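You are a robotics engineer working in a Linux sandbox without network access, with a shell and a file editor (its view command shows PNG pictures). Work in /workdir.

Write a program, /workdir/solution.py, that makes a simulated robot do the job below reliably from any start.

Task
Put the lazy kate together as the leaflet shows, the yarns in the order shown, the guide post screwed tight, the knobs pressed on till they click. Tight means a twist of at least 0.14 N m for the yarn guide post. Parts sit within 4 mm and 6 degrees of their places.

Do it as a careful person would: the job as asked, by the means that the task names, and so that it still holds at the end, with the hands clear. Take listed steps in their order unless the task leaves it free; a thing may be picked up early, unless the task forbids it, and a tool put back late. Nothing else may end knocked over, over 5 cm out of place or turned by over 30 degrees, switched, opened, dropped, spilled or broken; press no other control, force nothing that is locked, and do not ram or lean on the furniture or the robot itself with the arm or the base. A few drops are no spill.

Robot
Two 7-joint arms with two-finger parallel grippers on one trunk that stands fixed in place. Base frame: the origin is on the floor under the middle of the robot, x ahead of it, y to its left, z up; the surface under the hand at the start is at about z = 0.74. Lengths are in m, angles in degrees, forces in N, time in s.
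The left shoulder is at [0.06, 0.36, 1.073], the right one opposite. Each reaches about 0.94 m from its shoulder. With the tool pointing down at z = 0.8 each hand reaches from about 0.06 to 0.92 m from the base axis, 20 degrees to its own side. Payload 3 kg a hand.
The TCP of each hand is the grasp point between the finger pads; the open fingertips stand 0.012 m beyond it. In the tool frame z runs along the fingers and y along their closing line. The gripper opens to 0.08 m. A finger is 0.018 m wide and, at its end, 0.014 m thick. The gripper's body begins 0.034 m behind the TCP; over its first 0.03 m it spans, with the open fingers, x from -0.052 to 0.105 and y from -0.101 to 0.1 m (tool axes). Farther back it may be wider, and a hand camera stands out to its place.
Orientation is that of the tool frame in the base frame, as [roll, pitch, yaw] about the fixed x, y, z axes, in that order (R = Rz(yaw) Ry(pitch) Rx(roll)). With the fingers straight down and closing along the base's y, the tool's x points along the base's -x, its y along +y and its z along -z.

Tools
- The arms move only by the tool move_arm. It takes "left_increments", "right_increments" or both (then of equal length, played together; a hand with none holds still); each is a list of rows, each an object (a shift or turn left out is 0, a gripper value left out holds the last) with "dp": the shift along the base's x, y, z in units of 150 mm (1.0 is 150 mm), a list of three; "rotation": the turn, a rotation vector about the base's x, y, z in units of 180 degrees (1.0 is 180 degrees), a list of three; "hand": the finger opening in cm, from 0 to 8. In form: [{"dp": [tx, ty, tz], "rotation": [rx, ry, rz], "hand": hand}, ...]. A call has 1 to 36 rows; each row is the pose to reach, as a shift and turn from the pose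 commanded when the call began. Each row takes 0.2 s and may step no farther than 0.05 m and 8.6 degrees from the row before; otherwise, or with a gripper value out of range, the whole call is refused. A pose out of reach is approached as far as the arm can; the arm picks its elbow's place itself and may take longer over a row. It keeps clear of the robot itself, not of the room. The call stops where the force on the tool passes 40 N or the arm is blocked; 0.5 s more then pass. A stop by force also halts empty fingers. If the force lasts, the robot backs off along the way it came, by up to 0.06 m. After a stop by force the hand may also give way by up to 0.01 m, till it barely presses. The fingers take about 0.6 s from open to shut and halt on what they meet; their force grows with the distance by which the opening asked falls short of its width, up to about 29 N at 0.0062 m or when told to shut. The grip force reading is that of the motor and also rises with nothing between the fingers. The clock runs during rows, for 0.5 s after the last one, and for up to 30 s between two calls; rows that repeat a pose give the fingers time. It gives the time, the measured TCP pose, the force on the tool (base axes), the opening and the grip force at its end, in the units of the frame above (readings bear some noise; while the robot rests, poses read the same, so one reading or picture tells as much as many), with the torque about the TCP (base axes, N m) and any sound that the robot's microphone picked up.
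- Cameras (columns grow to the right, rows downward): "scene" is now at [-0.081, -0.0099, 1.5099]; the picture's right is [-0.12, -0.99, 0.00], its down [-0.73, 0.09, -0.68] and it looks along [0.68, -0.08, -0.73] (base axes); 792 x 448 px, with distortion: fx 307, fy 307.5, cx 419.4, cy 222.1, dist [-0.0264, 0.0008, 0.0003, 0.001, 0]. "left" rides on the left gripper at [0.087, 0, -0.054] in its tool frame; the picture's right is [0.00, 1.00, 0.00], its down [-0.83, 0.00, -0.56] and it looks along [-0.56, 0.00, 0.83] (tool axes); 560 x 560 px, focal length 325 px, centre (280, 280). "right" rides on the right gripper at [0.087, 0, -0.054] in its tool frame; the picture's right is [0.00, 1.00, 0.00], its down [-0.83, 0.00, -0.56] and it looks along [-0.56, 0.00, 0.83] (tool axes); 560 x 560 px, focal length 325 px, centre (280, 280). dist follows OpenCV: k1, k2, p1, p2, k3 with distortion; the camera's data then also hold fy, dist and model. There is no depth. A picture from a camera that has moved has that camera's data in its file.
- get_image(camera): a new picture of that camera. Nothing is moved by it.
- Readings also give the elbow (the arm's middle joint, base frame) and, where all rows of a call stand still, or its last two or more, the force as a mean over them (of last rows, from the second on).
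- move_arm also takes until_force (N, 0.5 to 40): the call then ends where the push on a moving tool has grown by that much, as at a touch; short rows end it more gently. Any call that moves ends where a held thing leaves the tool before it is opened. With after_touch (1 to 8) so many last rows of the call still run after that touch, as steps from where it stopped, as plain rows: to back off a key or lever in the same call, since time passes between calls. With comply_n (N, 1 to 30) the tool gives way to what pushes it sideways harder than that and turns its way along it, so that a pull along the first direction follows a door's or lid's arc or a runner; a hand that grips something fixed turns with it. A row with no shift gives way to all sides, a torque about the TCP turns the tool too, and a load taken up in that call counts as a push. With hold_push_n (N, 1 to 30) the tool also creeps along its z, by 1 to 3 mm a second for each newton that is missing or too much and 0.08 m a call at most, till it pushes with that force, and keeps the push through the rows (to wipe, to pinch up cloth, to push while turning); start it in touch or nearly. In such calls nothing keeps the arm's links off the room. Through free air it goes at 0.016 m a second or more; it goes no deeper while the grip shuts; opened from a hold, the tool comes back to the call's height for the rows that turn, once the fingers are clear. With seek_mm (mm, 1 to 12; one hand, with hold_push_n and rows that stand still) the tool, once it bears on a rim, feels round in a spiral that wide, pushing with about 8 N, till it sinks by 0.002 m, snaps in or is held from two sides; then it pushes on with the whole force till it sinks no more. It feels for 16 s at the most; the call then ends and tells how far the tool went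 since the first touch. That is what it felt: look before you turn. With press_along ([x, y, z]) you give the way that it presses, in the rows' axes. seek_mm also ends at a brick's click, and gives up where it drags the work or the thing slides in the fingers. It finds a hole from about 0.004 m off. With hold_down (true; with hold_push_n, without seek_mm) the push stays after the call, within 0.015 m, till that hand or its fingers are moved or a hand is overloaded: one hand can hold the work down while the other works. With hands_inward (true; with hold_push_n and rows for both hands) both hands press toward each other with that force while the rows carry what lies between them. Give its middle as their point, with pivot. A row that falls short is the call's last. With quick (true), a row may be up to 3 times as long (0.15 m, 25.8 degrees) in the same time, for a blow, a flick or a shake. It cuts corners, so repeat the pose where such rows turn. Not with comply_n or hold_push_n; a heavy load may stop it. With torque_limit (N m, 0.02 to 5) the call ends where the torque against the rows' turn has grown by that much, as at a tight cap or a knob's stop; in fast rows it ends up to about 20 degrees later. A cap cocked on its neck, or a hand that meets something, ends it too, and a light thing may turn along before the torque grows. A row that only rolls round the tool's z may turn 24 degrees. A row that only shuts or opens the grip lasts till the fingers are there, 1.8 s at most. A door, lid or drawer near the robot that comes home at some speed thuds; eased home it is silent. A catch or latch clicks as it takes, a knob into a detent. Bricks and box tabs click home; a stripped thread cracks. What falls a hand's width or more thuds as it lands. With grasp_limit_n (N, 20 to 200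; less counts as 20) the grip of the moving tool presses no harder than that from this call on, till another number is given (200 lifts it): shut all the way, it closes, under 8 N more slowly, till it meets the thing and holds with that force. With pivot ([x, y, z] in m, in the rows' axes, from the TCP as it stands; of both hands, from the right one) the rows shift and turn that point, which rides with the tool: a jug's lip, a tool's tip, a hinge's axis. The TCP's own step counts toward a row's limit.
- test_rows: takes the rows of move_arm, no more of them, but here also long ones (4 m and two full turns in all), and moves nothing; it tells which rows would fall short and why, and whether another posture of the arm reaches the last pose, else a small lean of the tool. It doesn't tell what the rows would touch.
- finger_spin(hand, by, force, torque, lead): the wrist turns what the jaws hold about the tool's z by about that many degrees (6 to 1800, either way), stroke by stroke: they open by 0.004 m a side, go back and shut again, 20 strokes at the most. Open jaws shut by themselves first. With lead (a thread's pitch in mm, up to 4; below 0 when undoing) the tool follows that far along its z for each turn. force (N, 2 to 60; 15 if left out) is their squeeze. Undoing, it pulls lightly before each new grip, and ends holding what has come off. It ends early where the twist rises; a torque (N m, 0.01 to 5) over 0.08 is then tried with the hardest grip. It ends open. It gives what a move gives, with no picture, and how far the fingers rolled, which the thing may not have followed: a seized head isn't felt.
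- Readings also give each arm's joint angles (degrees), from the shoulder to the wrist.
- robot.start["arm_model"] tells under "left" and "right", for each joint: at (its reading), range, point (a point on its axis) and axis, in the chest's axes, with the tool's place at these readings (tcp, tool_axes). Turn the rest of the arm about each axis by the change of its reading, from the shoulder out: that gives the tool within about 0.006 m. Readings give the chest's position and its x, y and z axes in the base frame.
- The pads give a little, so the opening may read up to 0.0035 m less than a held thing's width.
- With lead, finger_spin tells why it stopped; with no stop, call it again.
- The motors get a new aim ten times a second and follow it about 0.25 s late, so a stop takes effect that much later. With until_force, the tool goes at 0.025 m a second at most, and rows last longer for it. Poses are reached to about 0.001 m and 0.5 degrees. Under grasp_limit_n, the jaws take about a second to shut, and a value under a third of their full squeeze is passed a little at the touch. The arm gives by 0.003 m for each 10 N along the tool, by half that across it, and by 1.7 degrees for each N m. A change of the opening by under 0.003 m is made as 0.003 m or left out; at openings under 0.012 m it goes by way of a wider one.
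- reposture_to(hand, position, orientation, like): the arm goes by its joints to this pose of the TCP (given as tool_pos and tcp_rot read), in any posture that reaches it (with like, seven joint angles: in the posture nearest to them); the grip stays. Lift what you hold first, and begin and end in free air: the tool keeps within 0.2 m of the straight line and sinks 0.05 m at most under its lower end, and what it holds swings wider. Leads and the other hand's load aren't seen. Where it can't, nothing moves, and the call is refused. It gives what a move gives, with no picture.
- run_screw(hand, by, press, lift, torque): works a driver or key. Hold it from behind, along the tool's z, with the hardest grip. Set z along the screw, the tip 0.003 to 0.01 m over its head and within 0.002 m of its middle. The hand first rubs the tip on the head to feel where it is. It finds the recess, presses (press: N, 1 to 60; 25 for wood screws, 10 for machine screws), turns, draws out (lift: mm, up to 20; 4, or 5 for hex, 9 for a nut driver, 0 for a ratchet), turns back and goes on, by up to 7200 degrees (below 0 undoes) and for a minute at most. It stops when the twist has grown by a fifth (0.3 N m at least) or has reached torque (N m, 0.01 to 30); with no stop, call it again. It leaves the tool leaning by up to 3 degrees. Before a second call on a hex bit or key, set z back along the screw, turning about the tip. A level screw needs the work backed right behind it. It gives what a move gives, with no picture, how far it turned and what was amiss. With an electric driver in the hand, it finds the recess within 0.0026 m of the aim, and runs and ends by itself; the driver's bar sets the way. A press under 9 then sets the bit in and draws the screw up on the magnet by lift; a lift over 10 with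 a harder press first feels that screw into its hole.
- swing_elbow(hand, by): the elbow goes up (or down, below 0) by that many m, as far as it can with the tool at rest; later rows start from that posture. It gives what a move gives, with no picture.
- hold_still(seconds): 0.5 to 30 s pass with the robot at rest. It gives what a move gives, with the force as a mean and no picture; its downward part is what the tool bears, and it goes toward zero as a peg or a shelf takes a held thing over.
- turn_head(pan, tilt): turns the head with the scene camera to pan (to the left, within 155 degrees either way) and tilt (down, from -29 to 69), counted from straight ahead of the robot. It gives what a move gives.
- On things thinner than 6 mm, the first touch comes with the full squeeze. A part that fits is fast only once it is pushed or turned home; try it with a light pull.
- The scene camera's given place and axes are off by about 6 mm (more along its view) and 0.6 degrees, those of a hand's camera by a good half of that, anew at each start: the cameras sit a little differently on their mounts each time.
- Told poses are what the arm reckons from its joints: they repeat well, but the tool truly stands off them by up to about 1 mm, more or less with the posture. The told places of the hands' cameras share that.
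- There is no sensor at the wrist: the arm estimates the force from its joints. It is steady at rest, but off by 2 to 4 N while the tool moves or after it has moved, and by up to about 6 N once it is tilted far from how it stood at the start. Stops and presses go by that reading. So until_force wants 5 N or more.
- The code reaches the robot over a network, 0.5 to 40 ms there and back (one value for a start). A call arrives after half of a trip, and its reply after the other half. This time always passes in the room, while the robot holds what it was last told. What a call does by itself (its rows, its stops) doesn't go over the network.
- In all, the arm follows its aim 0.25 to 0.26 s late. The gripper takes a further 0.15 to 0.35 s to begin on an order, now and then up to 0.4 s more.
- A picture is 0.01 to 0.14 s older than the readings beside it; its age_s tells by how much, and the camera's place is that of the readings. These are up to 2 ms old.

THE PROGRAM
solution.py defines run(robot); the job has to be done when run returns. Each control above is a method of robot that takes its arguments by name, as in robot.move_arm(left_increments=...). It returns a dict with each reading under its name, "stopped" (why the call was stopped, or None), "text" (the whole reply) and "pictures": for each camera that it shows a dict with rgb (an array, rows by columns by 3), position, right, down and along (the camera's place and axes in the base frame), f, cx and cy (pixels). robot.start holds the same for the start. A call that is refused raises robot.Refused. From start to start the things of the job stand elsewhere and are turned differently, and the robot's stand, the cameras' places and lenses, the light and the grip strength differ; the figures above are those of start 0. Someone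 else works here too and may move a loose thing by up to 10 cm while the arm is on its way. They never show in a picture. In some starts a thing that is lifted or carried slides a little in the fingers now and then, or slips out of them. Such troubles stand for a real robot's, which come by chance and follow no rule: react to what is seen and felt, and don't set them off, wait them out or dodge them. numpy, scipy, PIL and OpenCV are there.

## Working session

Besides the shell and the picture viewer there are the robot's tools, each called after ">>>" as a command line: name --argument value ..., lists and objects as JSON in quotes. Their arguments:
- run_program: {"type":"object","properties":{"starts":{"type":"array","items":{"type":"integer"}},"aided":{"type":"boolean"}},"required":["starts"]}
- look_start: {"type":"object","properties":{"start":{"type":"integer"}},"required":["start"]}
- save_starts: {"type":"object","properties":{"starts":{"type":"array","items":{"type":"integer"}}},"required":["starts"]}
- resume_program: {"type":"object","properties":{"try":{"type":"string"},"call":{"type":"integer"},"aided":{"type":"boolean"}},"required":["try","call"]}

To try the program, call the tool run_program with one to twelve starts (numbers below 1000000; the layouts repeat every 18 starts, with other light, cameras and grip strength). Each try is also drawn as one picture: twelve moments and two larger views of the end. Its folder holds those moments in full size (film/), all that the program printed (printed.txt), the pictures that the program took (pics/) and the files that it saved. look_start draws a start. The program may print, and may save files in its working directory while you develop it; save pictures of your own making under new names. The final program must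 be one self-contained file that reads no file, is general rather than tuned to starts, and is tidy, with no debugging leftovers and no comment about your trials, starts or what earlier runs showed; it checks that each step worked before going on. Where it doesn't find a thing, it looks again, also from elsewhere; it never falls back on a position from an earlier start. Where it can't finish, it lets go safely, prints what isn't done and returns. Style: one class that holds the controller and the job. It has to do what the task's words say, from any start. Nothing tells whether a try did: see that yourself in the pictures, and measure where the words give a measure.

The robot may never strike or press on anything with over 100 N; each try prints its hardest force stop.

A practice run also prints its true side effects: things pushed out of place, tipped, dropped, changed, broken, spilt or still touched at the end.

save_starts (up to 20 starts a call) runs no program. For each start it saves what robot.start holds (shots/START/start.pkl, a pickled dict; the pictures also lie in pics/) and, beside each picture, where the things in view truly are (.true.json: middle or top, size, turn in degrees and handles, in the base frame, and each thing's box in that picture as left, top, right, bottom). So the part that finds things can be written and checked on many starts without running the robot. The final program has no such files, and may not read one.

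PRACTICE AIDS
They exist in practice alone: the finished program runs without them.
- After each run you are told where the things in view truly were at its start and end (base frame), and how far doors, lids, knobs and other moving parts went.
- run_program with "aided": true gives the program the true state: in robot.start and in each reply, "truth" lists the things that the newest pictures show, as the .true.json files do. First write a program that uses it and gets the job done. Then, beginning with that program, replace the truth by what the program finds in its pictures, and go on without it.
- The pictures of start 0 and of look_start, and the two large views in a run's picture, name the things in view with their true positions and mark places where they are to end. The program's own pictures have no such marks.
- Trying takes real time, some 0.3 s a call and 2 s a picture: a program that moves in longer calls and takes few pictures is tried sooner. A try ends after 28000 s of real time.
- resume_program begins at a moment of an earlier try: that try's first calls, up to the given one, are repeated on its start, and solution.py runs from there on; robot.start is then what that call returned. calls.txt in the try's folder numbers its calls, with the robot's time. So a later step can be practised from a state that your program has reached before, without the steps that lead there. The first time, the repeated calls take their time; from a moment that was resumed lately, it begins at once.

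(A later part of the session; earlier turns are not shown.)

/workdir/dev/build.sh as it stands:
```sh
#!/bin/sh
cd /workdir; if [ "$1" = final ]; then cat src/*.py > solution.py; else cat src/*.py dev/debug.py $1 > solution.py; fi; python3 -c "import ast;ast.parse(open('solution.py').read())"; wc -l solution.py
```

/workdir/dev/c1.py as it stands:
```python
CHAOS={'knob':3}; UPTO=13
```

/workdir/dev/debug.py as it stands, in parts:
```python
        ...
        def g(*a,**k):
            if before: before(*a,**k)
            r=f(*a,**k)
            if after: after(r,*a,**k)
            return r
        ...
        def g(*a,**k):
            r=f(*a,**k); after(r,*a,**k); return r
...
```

```bash
cd /workdir && python3 - <<'E'
def rd(f):
    L=[l.split() for l in open(f)]; out=[];t=0
    for l in L:
        if l[3]!='test_rows': out.append((int(l[0]),float(l[1]),l[3],round(float(l[1])-t,1)))
        t=float(l[1])
    return out
def groups(c):
    G=[];g=[];n=0
    for x in c:
        if x[2]=='get_image': n+=1;G.append((n,x[0],x[1],g));g=[]
        else: g.append(x[3])
    return G
A=groups(rd('runs/032_start1018/calls.txt'));B=groups(rd('runs/033_start1018/calls.txt'))
for a,b in zip(A[:96],B):
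    if len(a[3])==len(b[3]) and max([abs(x-y) for x,y in zip(a[3],b[3])][1:]+[0])>.55: print(a,'|',b[0],b[3])
print()
for a,b in zip(A[101:],B[96:]): print(a,'|',b[0],b[3])
E
sed -n 26,56p runs/033_start1018/printed.txt | cut -c1-200
```

```text
(33, 132, 277.3, [2.9, 2.5, 60.9, 48.1, 0.8, 1.9, 1.4]) | 33 [3.3, 2.5, 67.9, 47.0, 0.7, 1.9, 1.1]

(102, 439, 753.6, [1.7]) | 97 [1.1]
(103, 448, 773.0, [3.3, 4.5, 4.6, 3.1, 1.1, 1.7, 1.0]) | 98 [2.4, 1.6, 2.2, 1.3, 4.6, 2.9]
(104, 451, 776.7, [3.6]) | 99 [1.7]
(105, 455, 781.3, [2.7, 1.6]) | 100 [3.1, 4.5, 4.5, 2.9, 1.2, 1.7, 1.4]
(106, 460, 787.5, [1.0, 3.6, 1.6]) | 101 [3.5]
(107, 465, 795.0, [2.5, 1.6, 2.8]) | 102 [2.5, 1.6]
(108, 473, 809.5, [2.5, 1.1, 2.1, 1.4, 4.6, 2.7]) | 103 [1.0, 3.5, 1.6]
(109, 475, 811.0, [1.5]) | 104 [2.5, 1.7, 2.7]
(110, 487, 825.6, [1.9, 3.7, 1.0, 0.9, 0.9, 0.9, 0.7, 1.6, 1.5, 1.4]) | 105 [2.5, 1.1, 2.1, 1.4, 4.5, 2.7]
(111, 490, 829.3, [3.5]) | 106 [1.6]
(112, 496, 836.2, [2.5, 2.5, 1.6]) | 107 [1.9, 3.6, 0.9, 0.9, 1.0, 0.9, 0.9, 0.9, 0.7, 1.6, 1.5, 1.4]
(113, 501, 842.4, [1.0, 3.5, 1.6]) | 108 [3.6]
(114, 506, 848.7, [1.6, 2.9, 1.7]) | 109 [2.5, 2.5, 1.6]
(115, 511, 856.0, [1.9, 3.5, 1.8]) | 110 [1.0, 3.5, 1.6]
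(116, 516, 863.5, [2.9, 1.3, 2.7]) | 111 [2.5, 1.5, 2.7]
(117, 524, 877.4, [2.5, 1.1, 2.3, 1.4, 4.5, 2.0]) | 112 [2.5, 1.1, 2.1, 1.4, 4.5, 2.3]
(118, 526, 878.9, [1.5]) | 113 [1.6]
(119, 538, 893.6, [2.0, 3.7, 0.9, 0.9, 0.9, 0.9, 0.8, 1.5, 1.5, 1.5]) | 114 [1.9, 3.7, 0.9, 1.0, 0.9, 1.0, 0.7, 1.3, 1.5, 1.1]
(120, 541, 897.3, [3.6]) | 115 [3.5]
(121, 545, 901.3, [2.1, 1.6]) | 116 [2.2, 1.5]
(122, 550, 907.5, [1.0, 3.5, 1.6]) | 117 [1.1, 3.5, 1.6]
(123, 555, 915.3, [2.9, 1.4, 2.8]) | 118 [2.9, 1.2, 2.8]
(124, 562, 926.7, [2.5, 1.1, 2.3, 1.4, 3.9]) | 119 [2.5, 1.1, 2.1, 1.4, 4.1]
(125, 564, 928.2, [1.5]) | 120 [1.6]
(126, 576, 942.7, [1.9, 3.8, 0.9, 0.9, 0.9, 0.9, 0.7, 1.4, 1.5, 1.5]) | 121 [1.9, 3.7, 0.9, 0.9, 1.0, 0.9, 0.7, 1.5, 1.5, 1.6]
(127, 579, 946.4, [3.6]) | 122 [3.5]
[117|24] SET DOWN guide post [0.5233, -0.1526, 0.8048] ax[0.0, 0.0, 1.0] s0.00/0.00 yNone 
[123|26]   refit 2 guide post [0.5234, -0.1523, 0.8048] ax[-0.0, 0.0, 1.0] s0.63/0.68 yNone  lead 0.49
[130|27]   lower: left [-0.0, 0.5, 0.2] F [-1.6, 0.4, 1.2] att [-0.0, 0.0, 0.0] right el16
[133|28]   held s0.58 [-0.5, 0.1, 16.8] d [-0.5, 0.1, 0.1] slant 0.0 (was 0.0) roll 0.4  
[133|28] PICKED guide post right gap 0.0258
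[139|28]   lower: left [-0.1, -0.3, 0.2] F [-1.4, 0.4, 0.0] att [94.0, -0.0, 1.0] right el22
[141|30]   held s0.50 [-1.5, 0.4, 17.1] d [-1.0, 0.3, 0.3] slant 0.1 (was 0.0) roll 0.2  
[141|30]   base [0.2, 1.4, -0.4] 0.38 s0.72 n340
[147|30]    ! ['stopped in row 16 (right hand): the force on the tool changed by as much as was asked; the commanded pose now '] [0.526, -0.1212, 0.8258] F [0.4, 0.6, 0.6] gap 0.0258
[149|30]    ! ['stopped in row 4 (right hand): the force on the tool changed by as much as was asked; the commanded pose now l'] [0.5259, -0.1209, 0.8258] F [-0.5, -1.2, 0.9] gap 0.0258
[149|30]   lower: left [-0.4, 0.1, 4.3] F [-0.5, -1.2, 0.9] att [93.0, -0.0, 0.0] right el25
[157|32]   base [-0.6, -0.1, -0.3] 0.51 s0.76 n567
[157|32]   exam ('guide post [0.5253, -0.1202, 0.8088] ax[0.0, -0.0, 1.0] s0.65/0.68 yNone ', [0.1, -0.5, 4.6])
[163|32]   lower: left [0.4, 0.0, -0.2] F [-0.8, -1.5, 0.4] att [72.0, -0.0, -0.0] right el22
[231|32]    ! ['fingers rolled: 1080.0'] [0.5257, -0.1205, 0.8225] F [-0.6, 0.2, 1.5] gap 0.0407
[278|32]    ! ['fingers rolled: 364.0', 'stopped: the twist at the wrist rose to the torque asked for'] [0.5254, -0.1207, 0.8214] F [0.4, -0.9, 0.6] gap 0.0399
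[281|32]   tightened True
[281|32]   post truth []
[286|34]   base [-0.4, -0.5, 0.0] 0.49 s0.70 n531
[286|34]   exam ('guide post [0.5249, -0.1201, 0.8044] ax[0.01, 0.0, 1.0] s0.56/0.67 yNone ', [0.1, 0.1, 0.3])
[286|34]   post truth []
The guide post is in its place.
[296|36]   refit 2 spindle [0.6846, 0.096, 0.8128] ax[-0.01, -0.01, 1.0] s0.43/1.00 yNone  lead 1.25
[305|37]   lower: left [-0.4, 0.0, 0.5] F [-0.8, -2.4, -0.6] att [133.0, -0.0, -1.0] right el14
[308|37] PICKED spindle right gap 0.0099
[316|37]   lower: left [-0.2, 0.5, 0.2] F [-1.0, 0.0, -0.6] att [119.0, -0.0, 0.0] right el2
[317|39]   held s0.45 [-0.1, 0.7, 36.6] d [-0.5, 0.7, -0.3] slant 0.1 (was -0.0) roll -0.2  
[317|39]   base [-0.4, -0.3, -0.1] 0.45 s0.68 n576
[323|39]    ! ['stopped in row 12 (right hand): the force on the tool changed by as much as was asked; the commanded pose now '] [0.5956, -0.2144, 0.8749] F [-0.4, -0.3, -0.4] gap 0.0099
[327|39]   lower: left [0.2, -0.0, 0.3] F [-0.8, -0.8, 0.9] att [118.0, -0.0, -0.0] right el4
[335|41]   base [0.1, -0.4, -0.0] 0.65 s0.62 n500
```

```bash
cd /workdir && sed -n 112,133p runs/032_start1018/calls.txt | tr '\n' ';'; echo; for r in runs/032_start*; do grep -B1 finger_spin $r/calls.txt | awk 'NR>1{printf "%.1f ", $2-t} {t=$2}'; echo; done; cat > solution.py <<'E'
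def run(robot):
    print(robot.start["text"][:900])
E
```

```text
112 148.3 s move_arm;113 149.2 s move_arm;114 150.5 s move_arm;115 151.4 s move_arm;116 153.3 s move_arm;117 153.4 s test_rows;118 154.8 s move_arm;119 154.8 s get_image;120 155.0 s test_rows;121 158.5 s move_arm;122 158.5 s get_image;123 158.7 s test_rows;124 161.6 s move_arm;125 164.1 s move_arm;126 225.0 s finger_spin;127 273.1 s finger_spin;128 273.9 s move_arm;129 275.8 s move_arm;130 275.9 s test_rows;131 277.3 s move_arm;132 277.3 s get_image;133 277.5 s test_rows;
68.7 46.5 
63.6 52.1 
64.8 44.2 
66.0 46.2 
65.8 45.7 
65.4 45.7 
60.9 48.1 
63.8 53.4 
65.4 53.9 
64.1 44.3 
66.1 45.9 
65.5 56.5 
```

>>> resume_program --try "032_start1018" --call 127

```text
start 1018: the program ran to its end; ended at 273 s after 0 calls; force stops 1, the hardest at 40 N; side effects: none; picture: runs/034_start1018/film.png
truly, at the start (base frame, m): steel spindle middle [0.685, 0.095, 0.814], turned -90.0 degrees; cork brake pad middle [0.444, -0.127, 0.752], turned 79.0 degrees; red yarn bobbin middle [0.727, -0.438, 0.788], turned 165.0 degrees; steel spindle middle [0.685, 0.15, 0.814], turned -90.0 degrees; cork brake pad middle [0.636, 0.192, 0.752], turned 148.0 degrees; white yarn bobbin middle [0.539, -0.325, 0.788], turned -153.0 degrees; steel spindle middle [0.685, 0.205, 0.814], turned -90.0 degrees; cork brake pad middle [0.656, 0.277, 0.752], turned 157.0 degrees; blue yarn bobbin middle [0.577, -0.487, 0.788], turned -7.0 degrees; end knob middle [0.495, 0.077, 0.759], turned -115.0 degrees; end knob middle [0.492, 0.192, 0.759], turned -16.0 degrees; end knob middle [0.547, 0.25, 0.759], turned 59.0 degrees; yarn guide post middle [0.455, -0.452, 0.761], turned -49.0 degrees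; kate base middle [0.575, -0.12, 0.77], turned -90.0 degrees; grey work board middle [0.595, -0.12, 0.757], turned -90.0 degrees; lazy kate leaflet middle [0.871, -0.157, 0.873], turned -88.0 degrees
truly, at the end (base frame, m): steel spindle middle [0.685, 0.095, 0.814], turned -90.0 degrees; cork brake pad middle [0.444, -0.127, 0.752], turned 79.0 degrees; red yarn bobbin middle [0.727, -0.438, 0.788], turned 165.0 degrees; steel spindle middle [0.685, 0.15, 0.814], turned -90.0 degrees; cork brake pad middle [0.636, 0.192, 0.752], turned 148.0 degrees; white yarn bobbin middle [0.539, -0.325, 0.788], turned -153.0 degrees; steel spindle middle [0.685, 0.205, 0.814], turned -90.0 degrees; cork brake pad middle [0.656, 0.277, 0.752], turned 157.0 degrees; blue yarn bobbin middle [0.577, -0.487, 0.788], turned -7.0 degrees; end knob middle [0.495, 0.077, 0.759], turned -115.0 degrees; end knob middle [0.492, 0.192, 0.759], turned -16.0 degrees; end knob middle [0.547, 0.25, 0.759], turned 59.0 degrees; yarn guide post middle [0.526, -0.12, 0.816], turned 89.0 degrees; kate base middle [0.574, -0.12, 0.77], turned -90.0 degrees; grey work board middle [0.595, -0.12, 0.757], turned -90.0 degrees; lazy kate leaflet middle [0.871, -0.157, 0.873], turned -88.0 degrees
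clock: 273.1
left_tool_pos: [0.4002, 0.4594, 1.0496]
left_tcp_rot: [179.9, 0.0, 179.9]
left_ft_force: [-1.8, 0.9, 1.2]
left_mean force: [-1.9, 0.82, 1.09]
left_ft_torque: [-0.02, -0.06, -0.15]
left_finger_gap: 0.0802
left_gripper_force: 0.0
left_joint angles: [-7.0, -34.0, -8.9, 154.3, -5.9, 59.5, -11.5]
left_elbow: [-0.0499, 0.3589, 1.3809]
right_tool_pos: [0.5255, -0.1204, 0.8229]
right_tcp_rot: [-180.0, 0.0, -120.2]
right_ft_force: [-1.6, 0.3, 0.3]
right_mean force: [-1.58, 0.15, 0.29]
right_ft_torque: [-0.08, -0.26, 0.04]
right_finger_gap: 0.0391
right_gripper_force: 0.1
right_joint angles: [20.0, 21.4, 6.6, 132.4, -5.4, 26.4, -28.7]
right_elbow: [0.2369, -0.2851, 1.337]
chest position: [0.0, -0.0001, 1.0731]
chest axes: [[1.0, 0.0, 0.0], [0.0, 1.0, 0.0], [0.0, 0.0, 1.0]]
head pan, tilt: [-10.8, 48.2]
stops so far: 1, the hardest at 40 N
fingers rolled: 544.0
strokes: 6
stopped: the
```

```bash
cd /workdir && cat > solution.py <<'E'
def run(robot):
    print([l for l in robot.start["text"].split("\n") if not l.startswith(("left", "chest", "head"))])
E
sed -n 60,116p runs/032_start1018/calls.txt | grep -v test_rows | tr '\n' ';'
```

```text
60 70.2 s move_arm;61 70.3 s get_image;63 73.9 s move_arm;65 75.9 s move_arm;66 77.3 s move_arm;67 77.3 s get_image;68 78.4 s move_arm;70 82.0 s move_arm;71 83.4 s move_arm;72 83.4 s get_image;73 86.9 s move_arm;75 91.4 s move_arm;76 94.1 s move_arm;77 94.2 s get_image;78 96.8 s move_arm;79 97.9 s move_arm;80 100.0 s move_arm;81 100.0 s get_image;82 101.9 s move_arm;84 106.9 s move_arm;85 108.4 s move_arm;86 110.3 s move_arm;87 110.4 s get_image;88 114.3 s move_arm;89 115.4 s move_arm;90 117.6 s move_arm;92 120.2 s move_arm;93 120.2 s get_image;95 123.9 s move_arm;96 123.9 s get_image;98 127.1 s move_arm;99 127.1 s get_image;100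 130.5 s move_arm;101 131.6 s move_arm;102 133.7 s move_arm;103 133.7 s get_image;104 135.2 s move_arm;106 138.8 s move_arm;107 140.5 s move_arm;108 140.5 s get_image;109 142.0 s move_arm;110 142.0 s get_image;111 144.6 s move_arm;112 148.3 s move_arm;113 149.2 s move_arm;114 150.5 s move_arm;115 151.4 s move_arm;116 153.3 s move_arm;
```

>>> resume_program --try "032_start1018" --call 126

```text
start 1018: the program ran to its end; ended at 225 s after 0 calls; force stops 1, the hardest at 40 N; side effects: kate guide is still touched; picture: runs/035_start1018/film.png
truly, at the start (base frame, m): steel spindle middle [0.685, 0.095, 0.814], turned -90.0 degrees; cork brake pad middle [0.444, -0.127, 0.752], turned 79.0 degrees; red yarn bobbin middle [0.727, -0.438, 0.788], turned 165.0 degrees; steel spindle middle [0.685, 0.15, 0.814], turned -90.0 degrees; cork brake pad middle [0.636, 0.192, 0.752], turned 148.0 degrees; white yarn bobbin middle [0.539, -0.325, 0.788], turned -153.0 degrees; steel spindle middle [0.685, 0.205, 0.814], turned -90.0 degrees; cork brake pad middle [0.656, 0.277, 0.752], turned 157.0 degrees; blue yarn bobbin middle [0.577, -0.487, 0.788], turned -7.0 degrees; end knob middle [0.495, 0.077, 0.759], turned -115.0 degrees; end knob middle [0.492, 0.192, 0.759], turned -16.0 degrees; end knob middle [0.547, 0.25, 0.759], turned 59.0 degrees; yarn guide post middle [0.455, -0.452, 0.761], turned -49.0 degrees; kate base middle [0.575, -0.12, 0.77], turned -90.0 degrees; grey work board middle [0.595, -0.12, 0.757], turned -90.0 degrees; lazy kate leaflet middle [0.871, -0.157, 0.873], turned -88.0 degrees
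truly, at the end (base frame, m): steel spindle middle [0.685, 0.095, 0.814], turned -90.0 degrees; cork brake pad middle [0.444, -0.127, 0.752], turned 79.0 degrees; red yarn bobbin middle [0.727, -0.438, 0.788], turned 165.0 degrees; steel spindle middle [0.685, 0.15, 0.814], turned -90.0 degrees; cork brake pad middle [0.636, 0.192, 0.752], turned 148.0 degrees; white yarn bobbin middle [0.539, -0.325, 0.788], turned -153.0 degrees; steel spindle middle [0.685, 0.205, 0.814], turned -90.0 degrees; cork brake pad middle [0.656, 0.277, 0.752], turned 157.0 degrees; blue yarn bobbin middle [0.577, -0.487, 0.788], turned -7.0 degrees; end knob middle [0.495, 0.077, 0.759], turned -115.0 degrees; end knob middle [0.492, 0.192, 0.759], turned -16.0 degrees; end knob middle [0.547, 0.25, 0.759], turned 59.0 degrees; yarn guide post middle [0.526, -0.12, 0.817], turned -79.0 degrees; kate base middle [0.574, -0.12, 0.77], turned -90.0 degrees; grey work board middle [0.595, -0.12, 0.757], turned -90.0 degrees; lazy kate leaflet middle [0.871, -0.157, 0.873], turned -88.0 degrees
['clock: 225.0', 'right_tool_pos: [0.5255, -0.1211, 0.8245]', 'right_tcp_rot: [-179.9, 0.4, -108.2]', 'right_ft_force: [-3.3, 0.7, 2.2]', 'right_ft_torque: [-0.09, -0.11, 0.11]', 'right_finger_gap: 0.0255', 'right_gripper_force: 5.5', 'right_joint angles: [19.0, 21.1, 7.6, 132.8, -5.7, 26.0, -40.7]', 'right_elbow: [0.2361, -0.2881, 1.3381]', 'stops so far: 1, the hardest at 40 N', 'stopped: the force on the tool passed its limit at 40 N (the readings are from after the stop); the commanded pose is now the measured one', 'fingers rolled: 900.0', 'strokes: 6']
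```

```bash
cd /workdir; echo "CHAOS={'guide post':1,'bobbin':3}; UPTO=10" > dev/c1.py && dev/build.sh dev/c1.py && cat dev/lg.sh && cat dev/mc.py
```

```text
2265 solution.py
#!/bin/sh
# lg.sh run from-pattern lines
grep -v "^ *$" /workdir/runs/$1/printed.txt | sed -n "/$2/,\$p" | grep -v "   ! \|  base\|exam\|lower:" | sed 's/yNone //; s/, /,/g' | cut -c1-${4:-150} | uniq | head -$3
exec(open('/workdir/dev/lib.py').read())
import time
def world(rng,nseat):
    b=np.array([rng.choice([.575,.575,.625,.675]),rng.choice([-.12,-.07,-.02,.03]),.7775]); base=pose(b); board=pose(b+[.02,0,-.0295])
    leaf=pose([b[0]+.295,b[1]+rng.uniform(-.03,.03),.874],turn('y',-60))
    return base,board,leaf,[placed(s.shape,compose(base,pose(s.middle))) for s in SEATS[:nseat]]
def hands(): return [Record(name=n,side=s,shoulder=np.array([.06,.36*s,1.073]),tool=pose([.45,.3*s,1.0],DOWN),held=None) for n,s in(('right',-1),('left',1))]
def drop(rng,shape,sc,axis):
    while 1:
        p=sc.base.p+[rng.uniform(-.2,.2),rng.uniform(-.3,.35),0]; p[2]=floor_under(sc.slabs,p)+drop_of(shape,axis)
        part=placed(shape,pose(p,turn_onto(UP,axis))); S=surface(part)
        if (S[:,2]<floor_under(sc.slabs,S)-.002).any() or np.linalg.norm(S[:,None]-sc.points,axis=2).min()<.004 or (to_local(sc.leaflet,S)[:,2]<0).any() and abs(p[1]-sc.leaflet.p[1])<.21: continue
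        if any(q.shape is BOBBIN and np.linalg.norm((q.p-p)[:2])<.03+shape.radius for q in sc.parts): continue
        ends=to_world(part,np.outer([-.3,.3],UP*shape.length))
        if abs(axis[2])<.5 and np.ptp(floor_under(sc.slabs,ends))>.002: continue
        return part
def solve(sc0,part,seat):
    steps=[]; H=hands()
    for k in range(4):
        sc=without(sc0,None,part)
        d=[(p.cost,p,h) for h in H for p in islice(direct_plans(sc,h,part,seat),1)]
        if d: c,p,h=min(d,key=lambda x:x[0]); return steps+[f'D{slant_of(p.held):.0f}({c:.0f})']
        st=lambda s,hh,held:staging_plans(s,H,hh,held,seat)
        d=[(p.cost,p,h) for h in H for p in islice(indirect_plans(sc,h,part,st),1)]
        if not d:
            W=list(open_ways(sc,H,part)); q=[p for h in H for p in islice(push_plans(sc,h,part,W),1)]
            if not q: return steps+['FAIL']
            q=min(q,key=lambda p:p.cost); return steps+[f'PUSH{((q.poses[1].p-part.p)*1000).round()[:2]}{(q.way*1000).round()[:2]}']
        c,p,h=min(d,key=lambda x:x[0]); q=next(st(sc0,h,p.held)); steps.append(f'{slant_of(p.held):.0f}{"b" if abs(p.held.R[1,2])>.2 else ""}>{q.lean}'); part=q.after
    return steps+['LOOP']
if __name__=='__main__':
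    kind,tilt,seed,n=sys.argv[1],float(sys.argv[2]),int(sys.argv[3]),int(sys.argv[4]); shape=KINDS[kind]; out=[]
    for i in range(seed,seed+n):
        rng=np.random.default_rng(i); k=rng.choice([j for j,s in enumerate(SEATS) if s.shape is shape]); sc=make_scene(*world(rng,k))
        a=rng.uniform(0,360); part=drop(rng,shape,sc,turn('z',a)@turn('y',tilt)@UP); t0=time.time(); r=solve(sc,part,SEATS[k])
        if r[-1] in('FAIL','LOOP'): print(i,SEATS[k].name,'base',sc.base.p[:2],'rel',((part.p-sc.base.p)*1000).round(),'az',round(a),r,'%.0fs'%(time.time()-t0),flush=True)
        else: out.append(' '.join(r)+(f' {time.time()-t0:.0f}s' if time.time()-t0>25 else ''))
    print(kind,tilt,len(out),'of',n,'; '.join(out))
```

>>> run_program --starts '[217,218,219,220,221,222,223,224,225,226]' --aided true

```text
start 217: the program ran to its end; ended at 1788 s after 1018 calls; force stops 0; side effects: kate white on the floor; picture: runs/036_start217/film.png
truly, at the start (base frame, m): steel spindle middle [0.735, 0.195, 0.814], turned -90.0 degrees; cork brake pad middle [0.487, 0.149, 0.751], turned 168.0 degrees; red yarn bobbin middle [0.734, -0.26, 0.788], turned 135.0 degrees; steel spindle middle [0.735, 0.25, 0.814], turned -90.0 degrees; cork brake pad middle [0.795, 0.251, 0.752], turned 45.0 degrees; white yarn bobbin middle [0.753, -0.402, 0.788], turned -14.0 degrees; steel spindle middle [0.735, 0.305, 0.814], turned -90.0 degrees; cork brake pad middle [0.485, 0.227, 0.751], turned -137.0 degrees; blue yarn bobbin middle [0.5, -0.26, 0.788], turned -155.0 degrees; end knob middle [0.745, 0.345, 0.759], turned 60.0 degrees; end knob middle [0.519, 0.392, 0.755], turned 98.0 degrees; end knob middle [0.546, 0.186, 0.759], turned -160.0 degrees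; yarn guide post middle [0.589, -0.403, 0.761], turned 120.0 degrees; kate base middle [0.625, -0.02, 0.77], turned -90.0 degrees; grey work board middle [0.645, -0.02, 0.757], turned -90.0 degrees; lazy kate leaflet middle [0.917, -0.022, 0.873], turned -89.0 degrees
truly, at the end (base frame, m): cork brake pad middle [0.646, -0.115, 0.782], turned 136.0 degrees; red yarn bobbin middle [0.734, -0.26, 0.788], turned 135.0 degrees; steel spindle middle [0.647, -0.02, 0.819], turned -89.0 degrees; cork brake pad middle [0.646, 0.075, 0.782], turned 29.0 degrees; white yarn bobbin middle [0.856, -0.661, 0.027], turned 77.0 degrees; steel spindle middle [0.647, 0.075, 0.819], turned -90.0 degrees; cork brake pad middle [0.646, -0.021, 0.782], turned -156.0 degrees; blue yarn bobbin middle [0.647, -0.116, 0.827], turned -149.0 degrees; end knob middle [0.745, 0.345, 0.759], turned 60.0 degrees; end knob middle [0.519, 0.392, 0.755], turned 98.0 degrees; end knob middle [0.546, 0.186, 0.759], turned -160.0 degrees; yarn guide post middle [0.577, -0.02, 0.816], turned -100.0 degrees
                                                                                                                                                                                                                                                                                                                                                                                                                                                                                                                                                                                                                                                                                                                                                                                                                                                                                                                                                                                                                                                                                                                                                                                                                                                                                                                                                     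                                                                                                                                                                                                                                                                                                                                                                                                                                                                                                                                                                                                                                                                                                                                                                                                                                                                                                                   
113:the guide post has slipped out of the fingers; 741:the bobbin isn't where it was; 769:the bobbin has slipped out of the fingers; 1045:no middle bobbin is found; 1168:the bobbin isn't where it was seen; 1785:Giving up: too many setbacks; 1788:Not done: middle bobbin, left bobbin
clock 1788.3 pics 265 real 2628

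start 218: the program ran to its end; ended at 994 s after 559 calls; force stops 0; side effects: none; picture: runs/036_start218/film.png
truly, at the start (base frame, m): steel spindle middle [0.685, 0.245, 0.814], turned -90.0 degrees; cork brake pad middle [0.516, 0.44, 0.75], turned -21.0 degrees; red yarn bobbin middle [0.444, -0.077, 0.788], turned 69.0 degrees; steel spindle middle [0.685, 0.3, 0.814], turned -90.0 degrees; cork brake pad middle [0.74, 0.355, 0.752], turned -62.0 degrees; white yarn bobbin middle [0.449, -0.223, 0.788], turned 151.0 degrees; steel spindle middle [0.685, 0.355, 0.814], turned -90.0 degrees; cork brake pad middle [0.668, 0.409, 0.752], turned -76.0 degrees; blue yarn bobbin middle [0.669, -0.383, 0.786], turned 0.0 degrees; end knob middle [0.474, 0.219, 0.759], turned -52.0 degrees; end knob middle [0.592, 0.295, 0.759], turned 102.0 degrees; end knob middle [0.445, 0.082, 0.759], turned 156.0 degrees; yarn guide post middle [0.485, -0.361, 0.761], turned -31.0 degrees; kate base middle [0.575, 0.03, 0.77], turned -90.0 degrees; grey work board middle [0.595, 0.03, 0.757], turned -90.0 degrees
truly, at the end (base frame, m): steel spindle middle [0.596, -0.065, 0.819], turned -90.0 degrees; red yarn bobbin middle [0.596, 0.124, 0.827], turned 69.0 degrees; steel spindle middle [0.596, 0.03, 0.82], turned -90.0 degrees; white yarn bobbin middle [0.595, 0.029, 0.827], turned 156.0 degrees; steel spindle middle [0.596, 0.124, 0.819], turned -88.0 degrees; blue yarn bobbin middle [0.596, -0.066, 0.827], turned -136.0 degrees; end knob middle [0.474, 0.219, 0.759], turned -52.0 degrees; end knob middle [0.592, 0.295, 0.759], turned 102.0 degrees; end knob middle [0.445, 0.082, 0.759], turned 156.0 degrees; yarn guide post middle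 [0.526, 0.029, 0.816], turned 89.0 degrees
                                                                                                                                                                                                                                                                                                                                                                                                                                                                                                                                                                                                                                                                                                                                                                                                                                                                                                                                                                                                                                                                                                                                                                                                                                                                                                                                                                                                                                                                                                                                                                                                                                                                                                                                                                                                                                                                                                                                                                                                                                                                                                                                                                                                                                                                                                                                                                                                                                  
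116:the guide post has slipped out of the fingers; 709:the bobbin has slipped out of the fingers; 994:The lazy kate is assembled.
clock 994.3 pics 122 real 1506

start 219: the program ran to its end; ended at 967 s after 549 calls; force stops 0; side effects: none; picture: runs/036_start219/film.png
truly, at the start (base frame, m): steel spindle middle [0.735, 0.045, 0.814], turned -90.0 degrees; cork brake pad middle [0.65, 0.035, 0.752], turned -90.0 degrees; red yarn bobbin middle [0.751, -0.436, 0.788], turned -16.0 degrees; steel spindle middle [0.735, 0.1, 0.814], turned -90.0 degrees; cork brake pad middle [0.502, -0.02, 0.752], turned 106.0 degrees; white yarn bobbin middle [0.627, -0.478, 0.788], turned 75.0 degrees; steel spindle middle [0.735, 0.155, 0.814], turned -90.0 degrees; cork brake pad middle [0.807, 0.166, 0.751], turned -3.0 degrees; blue yarn bobbin middle [0.504, -0.364, 0.788], turned -154.0 degrees; end knob middle [0.554, 0.014, 0.759], turned 91.0 degrees; end knob middle [0.677, 0.214, 0.759], turned -7.0 degrees; end knob middle [0.63, 0.228, 0.759], turned 23.0 degrees; yarn guide post middle [0.6, -0.556, 0.761], turned 36.0 degrees; kate base middle [0.625, -0.17, 0.77], turned -90.0 degrees; grey work board middle [0.645, -0.17, 0.757], turned -90.0 degrees; lazy kate leaflet middle [0.941, -0.21, 0.873], turned -89.0 degrees
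truly, at the end (base frame, m): cork brake pad middle [0.646, -0.171, 0.782], turned -75.0 degrees; red yarn bobbin middle [0.646, -0.075, 0.827], turned -18.0 degrees; steel spindle middle [0.646, -0.169, 0.82], turned -88.0 degrees; cork brake pad middle [0.646, -0.265, 0.782], turned 105.0 degrees; white yarn bobbin middle [0.645, -0.169, 0.827], turned 54.0 degrees; steel spindle middle [0.646, -0.075, 0.819], turned -90.0 degrees; cork brake pad middle [0.646, -0.075, 0.782], turned -30.0 degrees; blue yarn bobbin middle [0.646, -0.265, 0.827], turned -152.0 degrees; end knob middle [0.554, 0.014, 0.759], turned 91.0 degrees; end knob middle [0.677, 0.214, 0.759], turned -7.0 degrees; end knob middle [0.63, 0.228, 0.759], turned 23.0 degrees; yarn guide post middle [0.576, -0.171, 0.816], turned 90.0 degrees
                                                                                                                                                                                                                                                                                                                                                                                                                                                                                                                                                                                                                                                                                                                                                                                                                                                                                                                                                                                                                                                                                                                                                                                                                                                                                                                                                                                                                                                                                                                                                                                                                                    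                                                                                                                                                                                                                                                                                                                                                                                                                                                                                                                                                                                                                                                                                                       
125:the guide post has slipped out of the fingers; 730:the bobbin has slipped out of the fingers; 824:the bobbin isn't where it was seen; 907:the bobbin has slipped out of the fingers; 967:The lazy kate is assembled.
clock 966.8 pics 119 real 1380

start 220: the program ran to its end; ended at 2180 s after 1199 calls; force stops 0; side effects: none; picture: runs/036_start220/film.png
truly, at the start (base frame, m): steel spindle middle [0.685, 0.245, 0.814], turned -90.0 degrees; cork brake pad middle [0.512, 0.429, 0.752], turned 132.0 degrees; red yarn bobbin middle [0.586, -0.22, 0.788], turned -96.0 degrees; steel spindle middle [0.685, 0.3, 0.814], turned -90.0 degrees; cork brake pad middle [0.586, 0.376, 0.752], turned -85.0 degrees; white yarn bobbin middle [0.502, -0.177, 0.788], turned 28.0 degrees; steel spindle middle [0.685, 0.355, 0.814], turned -90.0 degrees; cork brake pad middle [0.504, 0.243, 0.752], turned -43.0 degrees; blue yarn bobbin middle [0.602, -0.298, 0.788], turned 1.0 degrees; end knob middle [0.725, 0.309, 0.759], turned -111.0 degrees; end knob middle [0.738, 0.4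, 0.759], turned 48.0 degrees; end knob middle [0.583, 0.232, 0.759], turned 137.0 degrees; yarn guide post middle [0.472, -0.282, 0.761], turned 121.0 degrees; kate base middle [0.575, 0.03, 0.77], turned -90.0 degrees; grey work board middle [0.595, 0.03, 0.757], turned -90.0 degrees
truly, at the end (base frame, m): steel spindle middle [0.597, -0.065, 0.819], turned -89.0 degrees; cork brake pad middle [0.597, 0.125, 0.782], turned 133.0 degrees; red yarn bobbin middle [0.586, -0.22, 0.788], turned -96.0 degrees; steel spindle middle [0.597, 0.03, 0.819], turned -89.0 degrees; cork brake pad middle [0.597, 0.03, 0.782], turned -85.0 degrees; white yarn bobbin middle [0.502, -0.177, 0.788], turned 28.0 degrees; steel spindle middle [0.597, 0.125, 0.819], turned -88.0 degrees; cork brake pad middle [0.597, -0.065, 0.782], turned -48.0 degrees; blue yarn bobbin middle [0.666, -0.316, 0.775], turned 73.0 degrees; end knob middle [0.725, 0.309, 0.759], turned -111.0 degrees; end knob middle [0.738, 0.4, 0.759], turned 48.0 degrees; end knob middle [0.583, 0.232, 0.759], turned 137.0 degrees; yarn guide post middle [0.527, 0.03, 0.816], turned 104.0 degrees
                                                                                                                                                                                                                                                                                                                                                                                                                                                                                                                                                                                                                                                                                                                                                                                                                                                                                                                                                                                                                                                                                                                                                                                                                                                                         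                                                                                                                                                                                                                                                                                                                                                                                                                                                                                                                                                                                                                                                                                                                                                                                                                              
109:the guide post has slipped out of the fingers; 747:the bobbin has slipped out of the fingers; 761:the bobbin isn't where it was seen; 968:no right bobbin is found; 1010:the bobbin isn't where it was seen; 1345:no right bobbin is found; 1365:the bobbin isn't where it was seen; 2078:no right bobbin is found; 2107:the bobbin isn't where it was seen; 2176:Giving up: too many setbacks; 2180:Not done: right bobbin, middle bobbin, left bobbin
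clock 2179.7 pics 326 real 3171

start 221: the program ran to its end; ended at 1849 s after 1020 calls; force stops 0; side effects: kate blue on the floor; picture: runs/036_start221/film.png
truly, at the start (base frame, m): steel spindle middle [0.735, 0.095, 0.814], turned -90.0 degrees; cork brake pad middle [0.776, 0.263, 0.752], turned 144.0 degrees; red yarn bobbin middle [0.603, -0.332, 0.788], turned -64.0 degrees; steel spindle middle [0.735, 0.15, 0.814], turned -90.0 degrees; cork brake pad middle [0.485, -0.065, 0.751], turned 14.0 degrees; white yarn bobbin middle [0.813, -0.492, 0.786], turned -59.0 degrees; steel spindle middle [0.735, 0.205, 0.814], turned -90.0 degrees; cork brake pad middle [0.793, 0.123, 0.752], turned 114.0 degrees; blue yarn bobbin middle [0.634, -0.535, 0.785], turned 54.0 degrees; end knob middle [0.492, -0.178, 0.759], turned -169.0 degrees; end knob middle [0.656, 0.247, 0.759], turned 13.0 degrees; end knob middle [0.581, 0.173, 0.759], turned -61.0 degrees; yarn guide post middle [0.502, -0.432, 0.761], turned -128.0 degrees; kate base middle [0.625, -0.12, 0.77], turned -90.0 degrees; grey work board middle [0.645, -0.12, 0.757], turned -90.0 degrees; lazy kate leaflet middle [0.931, -0.148, 0.873], turned -87.0 degrees
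truly, at the end (base frame, m): steel spindle middle [0.645, -0.215, 0.819], turned -91.0 degrees; cork brake pad middle [0.646, -0.025, 0.782], turned 146.0 degrees; red yarn bobbin middle [0.603, -0.332, 0.788], turned -64.0 degrees; steel spindle middle [0.646, -0.12, 0.819], turned -91.0 degrees; cork brake pad middle [0.646, -0.215, 0.782], turned 15.0 degrees; white yarn bobbin middle [0.814, -0.492, 0.786], turned -59.0 degrees; steel spindle middle [0.646, -0.025, 0.819], turned -89.0 degrees; cork brake pad middle [0.645, -0.119, 0.782], turned 129.0 degrees; blue yarn bobbin middle [0.402, -0.84, 0.027], turned -33.0 degrees; end knob middle [0.492, -0.178, 0.759], turned -169.0 degrees; end knob middle [0.656, 0.247, 0.759], turned 13.0 degrees; end knob middle [0.581, 0.173, 0.759], turned -61.0 degrees; yarn guide post middle [0.576, -0.12, 0.816], turned 93.0 degrees
                                                                                                                                                                                                                                                                                                                                                                                                                                                                                                                                                                                                                                                                                                                                                                                                                                                                                                                                                                                                                                                                                                                                                                                                                                                                                                                                                                                                                                                                                                                                                               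                                                                                                                                                                                                                                                                                                                                                                                                                                                                                                                                                                                                                                                                                                                                
118:the guide post has slipped out of the fingers; 766:the bobbin has slipped out of the fingers; 974:no right bobbin is found; 1088:the bobbin isn't where it was seen; 1845:Giving up: too many setbacks; 1849:Not done: right bobbin, middle bobbin, left bobbin
clock 1849.4 pics 265 real 2624

start 222: the program ran to its end; ended at 962 s after 557 calls; force stops 0; side effects: none; picture: runs/036_start222/film.png
truly, at the start (base frame, m): steel spindle middle [0.685, 0.195, 0.814], turned -90.0 degrees; cork brake pad middle [0.621, 0.391, 0.75], turned 78.0 degrees; red yarn bobbin middle [0.653, -0.418, 0.788], turned 2.0 degrees; steel spindle middle [0.685, 0.25, 0.814], turned -90.0 degrees; cork brake pad middle [0.443, 0.026, 0.752], turned 84.0 degrees; white yarn bobbin middle [0.575, -0.31, 0.788], turned 63.0 degrees; steel spindle middle [0.685, 0.305, 0.814], turned -90.0 degrees; cork brake pad middle [0.576, 0.181, 0.752], turned -93.0 degrees; blue yarn bobbin middle [0.747, -0.292, 0.788], turned -31.0 degrees; end knob middle [0.398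, 0.135, 0.751], turned 60.0 degrees; end knob middle [0.564, 0.364, 0.759], turned -38.0 degrees; end knob middle [0.723, 0.339, 0.759], turned 168.0 degrees; yarn guide post middle [0.45, -0.309, 0.761], turned -27.0 degrees; kate base middle [0.575, -0.02, 0.77], turned -90.0 degrees; grey work board middle [0.595, -0.02, 0.757], turned -90.0 degrees; lazy kate leaflet middle [0.884, -0.02, 0.873], turned -90.0 degrees
truly, at the end (base frame, m): cork brake pad middle [0.597, 0.074, 0.782], turned 77.0 degrees; red yarn bobbin middle [0.597, 0.073, 0.827], turned 3.0 degrees; steel spindle middle [0.597, -0.021, 0.819], turned -89.0 degrees; cork brake pad middle [0.597, -0.116, 0.782], turned 115.0 degrees; white yarn bobbin middle [0.597, -0.022, 0.827], turned 47.0 degrees; steel spindle middle [0.597, 0.074, 0.82], turned -91.0 degrees; cork brake pad middle [0.597, -0.021, 0.782], turned -93.0 degrees; blue yarn bobbin middle [0.596, -0.116, 0.827], turned 1.0 degrees; end knob middle [0.398, 0.135, 0.751], turned 60.0 degrees; end knob middle [0.564, 0.364, 0.759], turned -38.0 degrees; end knob middle [0.723, 0.339, 0.759], turned 168.0 degrees; yarn guide post middle [0.527, -0.021, 0.816], turned 92.0 degrees
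                                                                                                                                                                                                                                                                                                                                                                                                                                                                                                                                                                                                                                                                                                                                                                                                                                                                                                                                                                                                                                                                                                                                                                                                                                                                                                                                                                                                                                                                                                                                                                                                                                                                                                                                                                                                                                                                                                                                                                                                                                                                                                                                                                                                                                                                                                                                                                                                                                  
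114:the guide post has slipped out of the fingers; 681:the bobbin has slipped out of the fingers; 962:The lazy kate is assembled.
clock 961.8 pics 122 real 1381

start 223: the program ran to its end; ended at 949 s after 541 calls; force stops 0; side effects: none; picture: runs/036_start223/film.png
truly, at the start (base frame, m): steel spindle middle [0.785, 0.145, 0.814], turned -90.0 degrees; cork brake pad middle [0.846, 0.283, 0.752], turned -99.0 degrees; red yarn bobbin middle [0.783, -0.332, 0.788], turned 7.0 degrees; steel spindle middle [0.785, 0.2, 0.814], turned -90.0 degrees; cork brake pad middle [0.545, 0.042, 0.752], turned 165.0 degrees; white yarn bobbin middle [0.678, -0.422, 0.788], turned 80.0 degrees; steel spindle middle [0.785, 0.255, 0.814], turned -90.0 degrees; cork brake pad middle [0.585, 0.128, 0.752], turned 19.0 degrees; blue yarn bobbin middle [0.847, -0.414, 0.788], turned -139.0 degrees; end knob middle [0.561, -0.084, 0.759], turned -69.0 degrees; end knob middle [0.662, 0.16, 0.759], turned -90.0 degrees; end knob middle [0.641, 0.107, 0.759], turned -80.0 degrees; yarn guide post middle [0.564, -0.424, 0.761], turned -28.0 degrees; kate base middle [0.675, -0.07, 0.77], turned -90.0 degrees; grey work board middle [0.695, -0.07, 0.757], turned -90.0 degrees
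truly, at the end (base frame, m): steel spindle middle [0.697, -0.165, 0.819], turned -61.0 degrees; cork brake pad middle [0.697, 0.025, 0.782], turned -99.0 degrees; red yarn bobbin middle [0.697, 0.024, 0.827], turned 10.0 degrees; steel spindle middle [0.697, -0.07, 0.819], turned -134.0 degrees; cork brake pad middle [0.697, -0.165, 0.782], turned 164.0 degrees; white yarn bobbin middle [0.697, -0.07, 0.827], turned 80.0 degrees; steel spindle middle [0.697, 0.024, 0.819], turned -88.0 degrees; cork brake pad middle [0.697, -0.071, 0.782], turned 34.0 degrees; blue yarn bobbin middle [0.697, -0.165, 0.827], turned -127.0 degrees; end knob middle [0.561, -0.084, 0.759], turned -69.0 degrees; end knob middle [0.662, 0.16, 0.759], turned -90.0 degrees; end knob middle [0.641, 0.107, 0.759], turned -80.0 degrees; yarn guide post middle [0.627, -0.071, 0.816], turned 92.0 degrees
                                                                                                                                                                                                                                                                                                                                                                                                                                                                                                                                                                                                                                                                                                                                                                                                                                                                                                                                                                                                                                                                                                                                                                                                                                                                                                                                                                                                                                                                                                                                                                  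                                                                                                                                                                                                                                                                                                                                                                                                                                                                                                                                                                                                                                                                                                                                                                                                                                                                
112:the guide post has slipped out of the fingers; 728:the bobbin has slipped out of the fingers; 949:The lazy kate is assembled.
clock 948.9 pics 117 real 1334

start 224: the program ran to its end; ended at 1857 s after 1031 calls; force stops 0; side effects: kate blue on the floor; picture: runs/036_start224/film.png
truly, at the start (base frame, m): steel spindle middle [0.685, 0.195, 0.814], turned -90.0 degrees; cork brake pad middle [0.461, 0.017, 0.752], turned 0.0 degrees; red yarn bobbin middle [0.664, -0.25, 0.788], turned 121.0 degrees; steel spindle middle [0.685, 0.25, 0.814], turned -90.0 degrees; cork brake pad middle [0.511, 0.244, 0.752], turned -100.0 degrees; white yarn bobbin middle [0.479, -0.26, 0.788], turned 132.0 degrees; steel spindle middle [0.685, 0.305, 0.814], turned -90.0 degrees; cork brake pad middle [0.594, 0.37, 0.752], turned -133.0 degrees; blue yarn bobbin middle [0.698, -0.437, 0.785], turned 40.0 degrees; end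 knob middle [0.728, 0.223, 0.759], turned 66.0 degrees; end knob middle [0.508, 0.182, 0.759], turned 119.0 degrees; end knob middle [0.513, 0.371, 0.759], turned 149.0 degrees; yarn guide post middle [0.539, -0.35, 0.761], turned 161.0 degrees; kate base middle [0.575, -0.02, 0.77], turned -90.0 degrees; grey work board middle [0.595, -0.02, 0.757], turned -90.0 degrees; lazy kate leaflet middle [0.884, -0.002, 0.873], turned -89.0 degrees
truly, at the end (base frame, m): steel spindle middle [0.598, -0.115, 0.819], turned -90.0 degrees; cork brake pad middle [0.597, -0.116, 0.782], turned -30.0 degrees; red yarn bobbin middle [0.664, -0.25, 0.788], turned 121.0 degrees; steel spindle middle [0.598, -0.02, 0.819], turned -89.0 degrees; cork brake pad middle [0.598, -0.02, 0.782], turned -100.0 degrees; white yarn bobbin middle [0.479, -0.26, 0.788], turned 132.0 degrees; steel spindle middle [0.598, 0.075, 0.819], turned -88.0 degrees; cork brake pad middle [0.597, 0.074, 0.782], turned -133.0 degrees; end knob middle [0.728, 0.223, 0.759], turned 66.0 degrees; end knob middle [0.508, 0.182, 0.759], turned 119.0 degrees; end knob middle [0.513, 0.371, 0.759], turned 149.0 degrees; yarn guide post middle [0.528, -0.021, 0.816], turned -91.0 degrees
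                                                                                                                                                                                                                                                                                                                                                                                                                                                                                                                                                                                                                                                                                                                                                                                                                                                                                                                                                                                                                                                                                                                                                                                                                                                                                                                                                                                                                                                                                                                                                                                                                                                                                                                                                                                                                                                                                                                                                                                                                                                                                                                                                                                  
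111:the guide post has slipped out of the fingers; 534:the cork pad isn't where it was; 770:the bobbin has slipped out of the fingers; 974:no right bobbin is found; 1015:the bobbin isn't where it was seen; 1218:no right bobbin is found; 1258:the bobbin isn't where it was seen; 1853:Giving up: too many setbacks; 1857:Not done: right bobbin, middle bobbin, left bobbin
clock 1857.2 pics 275 real 2771

start 225: the program ran to its end; ended at 2266 s after 1274 calls; force stops 0; side effects: none; picture: runs/036_start225/film.png
truly, at the start (base frame, m): steel spindle middle [0.685, 0.195, 0.814], turned -90.0 degrees; cork brake pad middle [0.503, 0.244, 0.752], turned -47.0 degrees; red yarn bobbin middle [0.459, -0.112, 0.788], turned 176.0 degrees; steel spindle middle [0.685, 0.25, 0.814], turned -90.0 degrees; cork brake pad middle [0.748, 0.209, 0.752], turned -166.0 degrees; white yarn bobbin middle [0.451, -0.216, 0.788], turned 72.0 degrees; steel spindle middle [0.685, 0.305, 0.814], turned -90.0 degrees; cork brake pad middle [0.641, 0.345, 0.752], turned -113.0 degrees; blue yarn bobbin middle [0.722, -0.258, 0.788], turned 32.0 degrees; end knob middle [0.453, 0.402, 0.752], turned 1.0 degrees; end knob middle [0.419, 0.021, 0.752], turned -92.0 degrees; end knob middle [0.454, 0.155, 0.759], turned 123.0 degrees; yarn guide post middle [0.516, -0.323, 0.761], turned -51.0 degrees; kate base middle [0.575, -0.02, 0.77], turned -90.0 degrees; grey work board middle [0.595, -0.02, 0.757], turned -90.0 degrees; lazy kate leaflet middle [0.879, -0.042, 0.873], turned -90.0 degrees
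truly, at the end (base frame, m): steel spindle middle [0.597, -0.116, 0.819], turned -92.0 degrees; cork brake pad middle [0.597, -0.021, 0.782], turned -13.0 degrees; red yarn bobbin middle [0.459, -0.112, 0.788], turned 176.0 degrees; steel spindle middle [0.597, -0.02, 0.819], turned -89.0 degrees; cork brake pad middle [0.597, -0.116, 0.782], turned -166.0 degrees; white yarn bobbin middle [0.671, -0.118, 0.79], turned 56.0 degrees; steel spindle middle [0.597, 0.074, 0.819], turned -89.0 degrees; cork brake pad middle [0.598, 0.074, 0.782], turned -90.0 degrees; blue yarn bobbin middle [0.596, -0.115, 0.827], turned 153.0 degrees; end knob middle [0.453, 0.402, 0.752], turned 1.0 degrees; end knob middle [0.419, 0.021, 0.752], turned -92.0 degrees; end knob middle [0.454, 0.155, 0.759], turned 123.0 degrees; yarn guide post middle [0.527, -0.02, 0.816], turned 107.0 degrees
                                                                                                                                                                                                                                                                                                                                                                                                                                                                                                                                                                                                                                                                                                                                                                                                                                                                                                                                                                                                                                                                                                                                                                                                                                                                                                                                                                                                                                                                                                                                                                  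                                                                                                                                                                                                                                                                                                                                                                                                                                                                                                                                                                                                                   
115:the bobbin has slipped out of the fingers; 635:the cork pad has slipped out of the fingers; 791:the bobbin has slipped out of the fingers; 1223:no middle bobbin is found; 1264:the bobbin isn't where it was seen; 1782:no middle bobbin is found; 1804:the bobbin isn't where it was seen; 2262:Giving up: too many setbacks; 2266:Not done: middle bobbin, left bobbin
clock 2265.6 pics 333 real 3203

start 226: the program ran to its end; ended at 953 s after 548 calls; force stops 0; side effects: none; picture: runs/036_start226/film.png
truly, at the start (base frame, m): steel spindle middle [0.685, 0.095, 0.814], turned -90.0 degrees; cork brake pad middle [0.444, -0.127, 0.752], turned 79.0 degrees; red yarn bobbin middle [0.727, -0.438, 0.788], turned 165.0 degrees; steel spindle middle [0.685, 0.15, 0.814], turned -90.0 degrees; cork brake pad middle [0.636, 0.192, 0.752], turned 148.0 degrees; white yarn bobbin middle [0.539, -0.325, 0.788], turned -153.0 degrees; steel spindle middle [0.685, 0.205, 0.814], turned -90.0 degrees; cork brake pad middle [0.656, 0.277, 0.752], turned 157.0 degrees; blue yarn bobbin middle [0.577, -0.487, 0.788], turned -7.0 degrees; end knob middle [0.495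, 0.077, 0.759], turned -115.0 degrees; end knob middle [0.492, 0.192, 0.759], turned -16.0 degrees; end knob middle [0.547, 0.25, 0.759], turned 59.0 degrees; yarn guide post middle [0.455, -0.452, 0.761], turned -49.0 degrees; kate base middle [0.575, -0.12, 0.77], turned -90.0 degrees; lazy kate leaflet middle [0.871, -0.157, 0.873], turned -88.0 degrees; grey work board middle [0.595, -0.12, 0.757], turned -90.0 degrees
truly, at the end (base frame, m): steel spindle middle [0.597, -0.215, 0.819], turned -89.0 degrees; cork brake pad middle [0.597, -0.215, 0.782], turned 79.0 degrees; red yarn bobbin middle [0.598, -0.026, 0.827], turned 163.0 degrees; steel spindle middle [0.597, -0.12, 0.819], turned -91.0 degrees; cork brake pad middle [0.597, -0.12, 0.782], turned 133.0 degrees; white yarn bobbin middle [0.597, -0.12, 0.827], turned -168.0 degrees; steel spindle middle [0.597, -0.025, 0.82], turned -89.0 degrees; cork brake pad middle [0.597, -0.025, 0.782], turned 157.0 degrees; blue yarn bobbin middle [0.597, -0.216, 0.827], turned -8.0 degrees; end knob middle [0.495, 0.077, 0.759], turned -115.0 degrees; end knob middle [0.492, 0.192, 0.759], turned -16.0 degrees; end knob middle [0.547, 0.25, 0.759], turned 59.0 degrees; yarn guide post middle [0.527, -0.12, 0.816], turned 102.0 degrees
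                                                                                                                                                                                                                                                                                                                                                                                                                                                                                                                                                                                                                                                                                                                                                                                                                                                                                                                                                                                                                                                                                                                                                                                                                                                                                                                                                                                                                                                                                                                                                                                                                                                                                                                                                                                                                                                                                                                                                                                                                                                                                                                                                                                                                                                                                                                                                                                                                                  
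114:the guide post has slipped out of the fingers; 733:the bobbin has slipped out of the fingers; 954:The lazy kate is assembled.
clock 953.5 pics 118 real 1358
```

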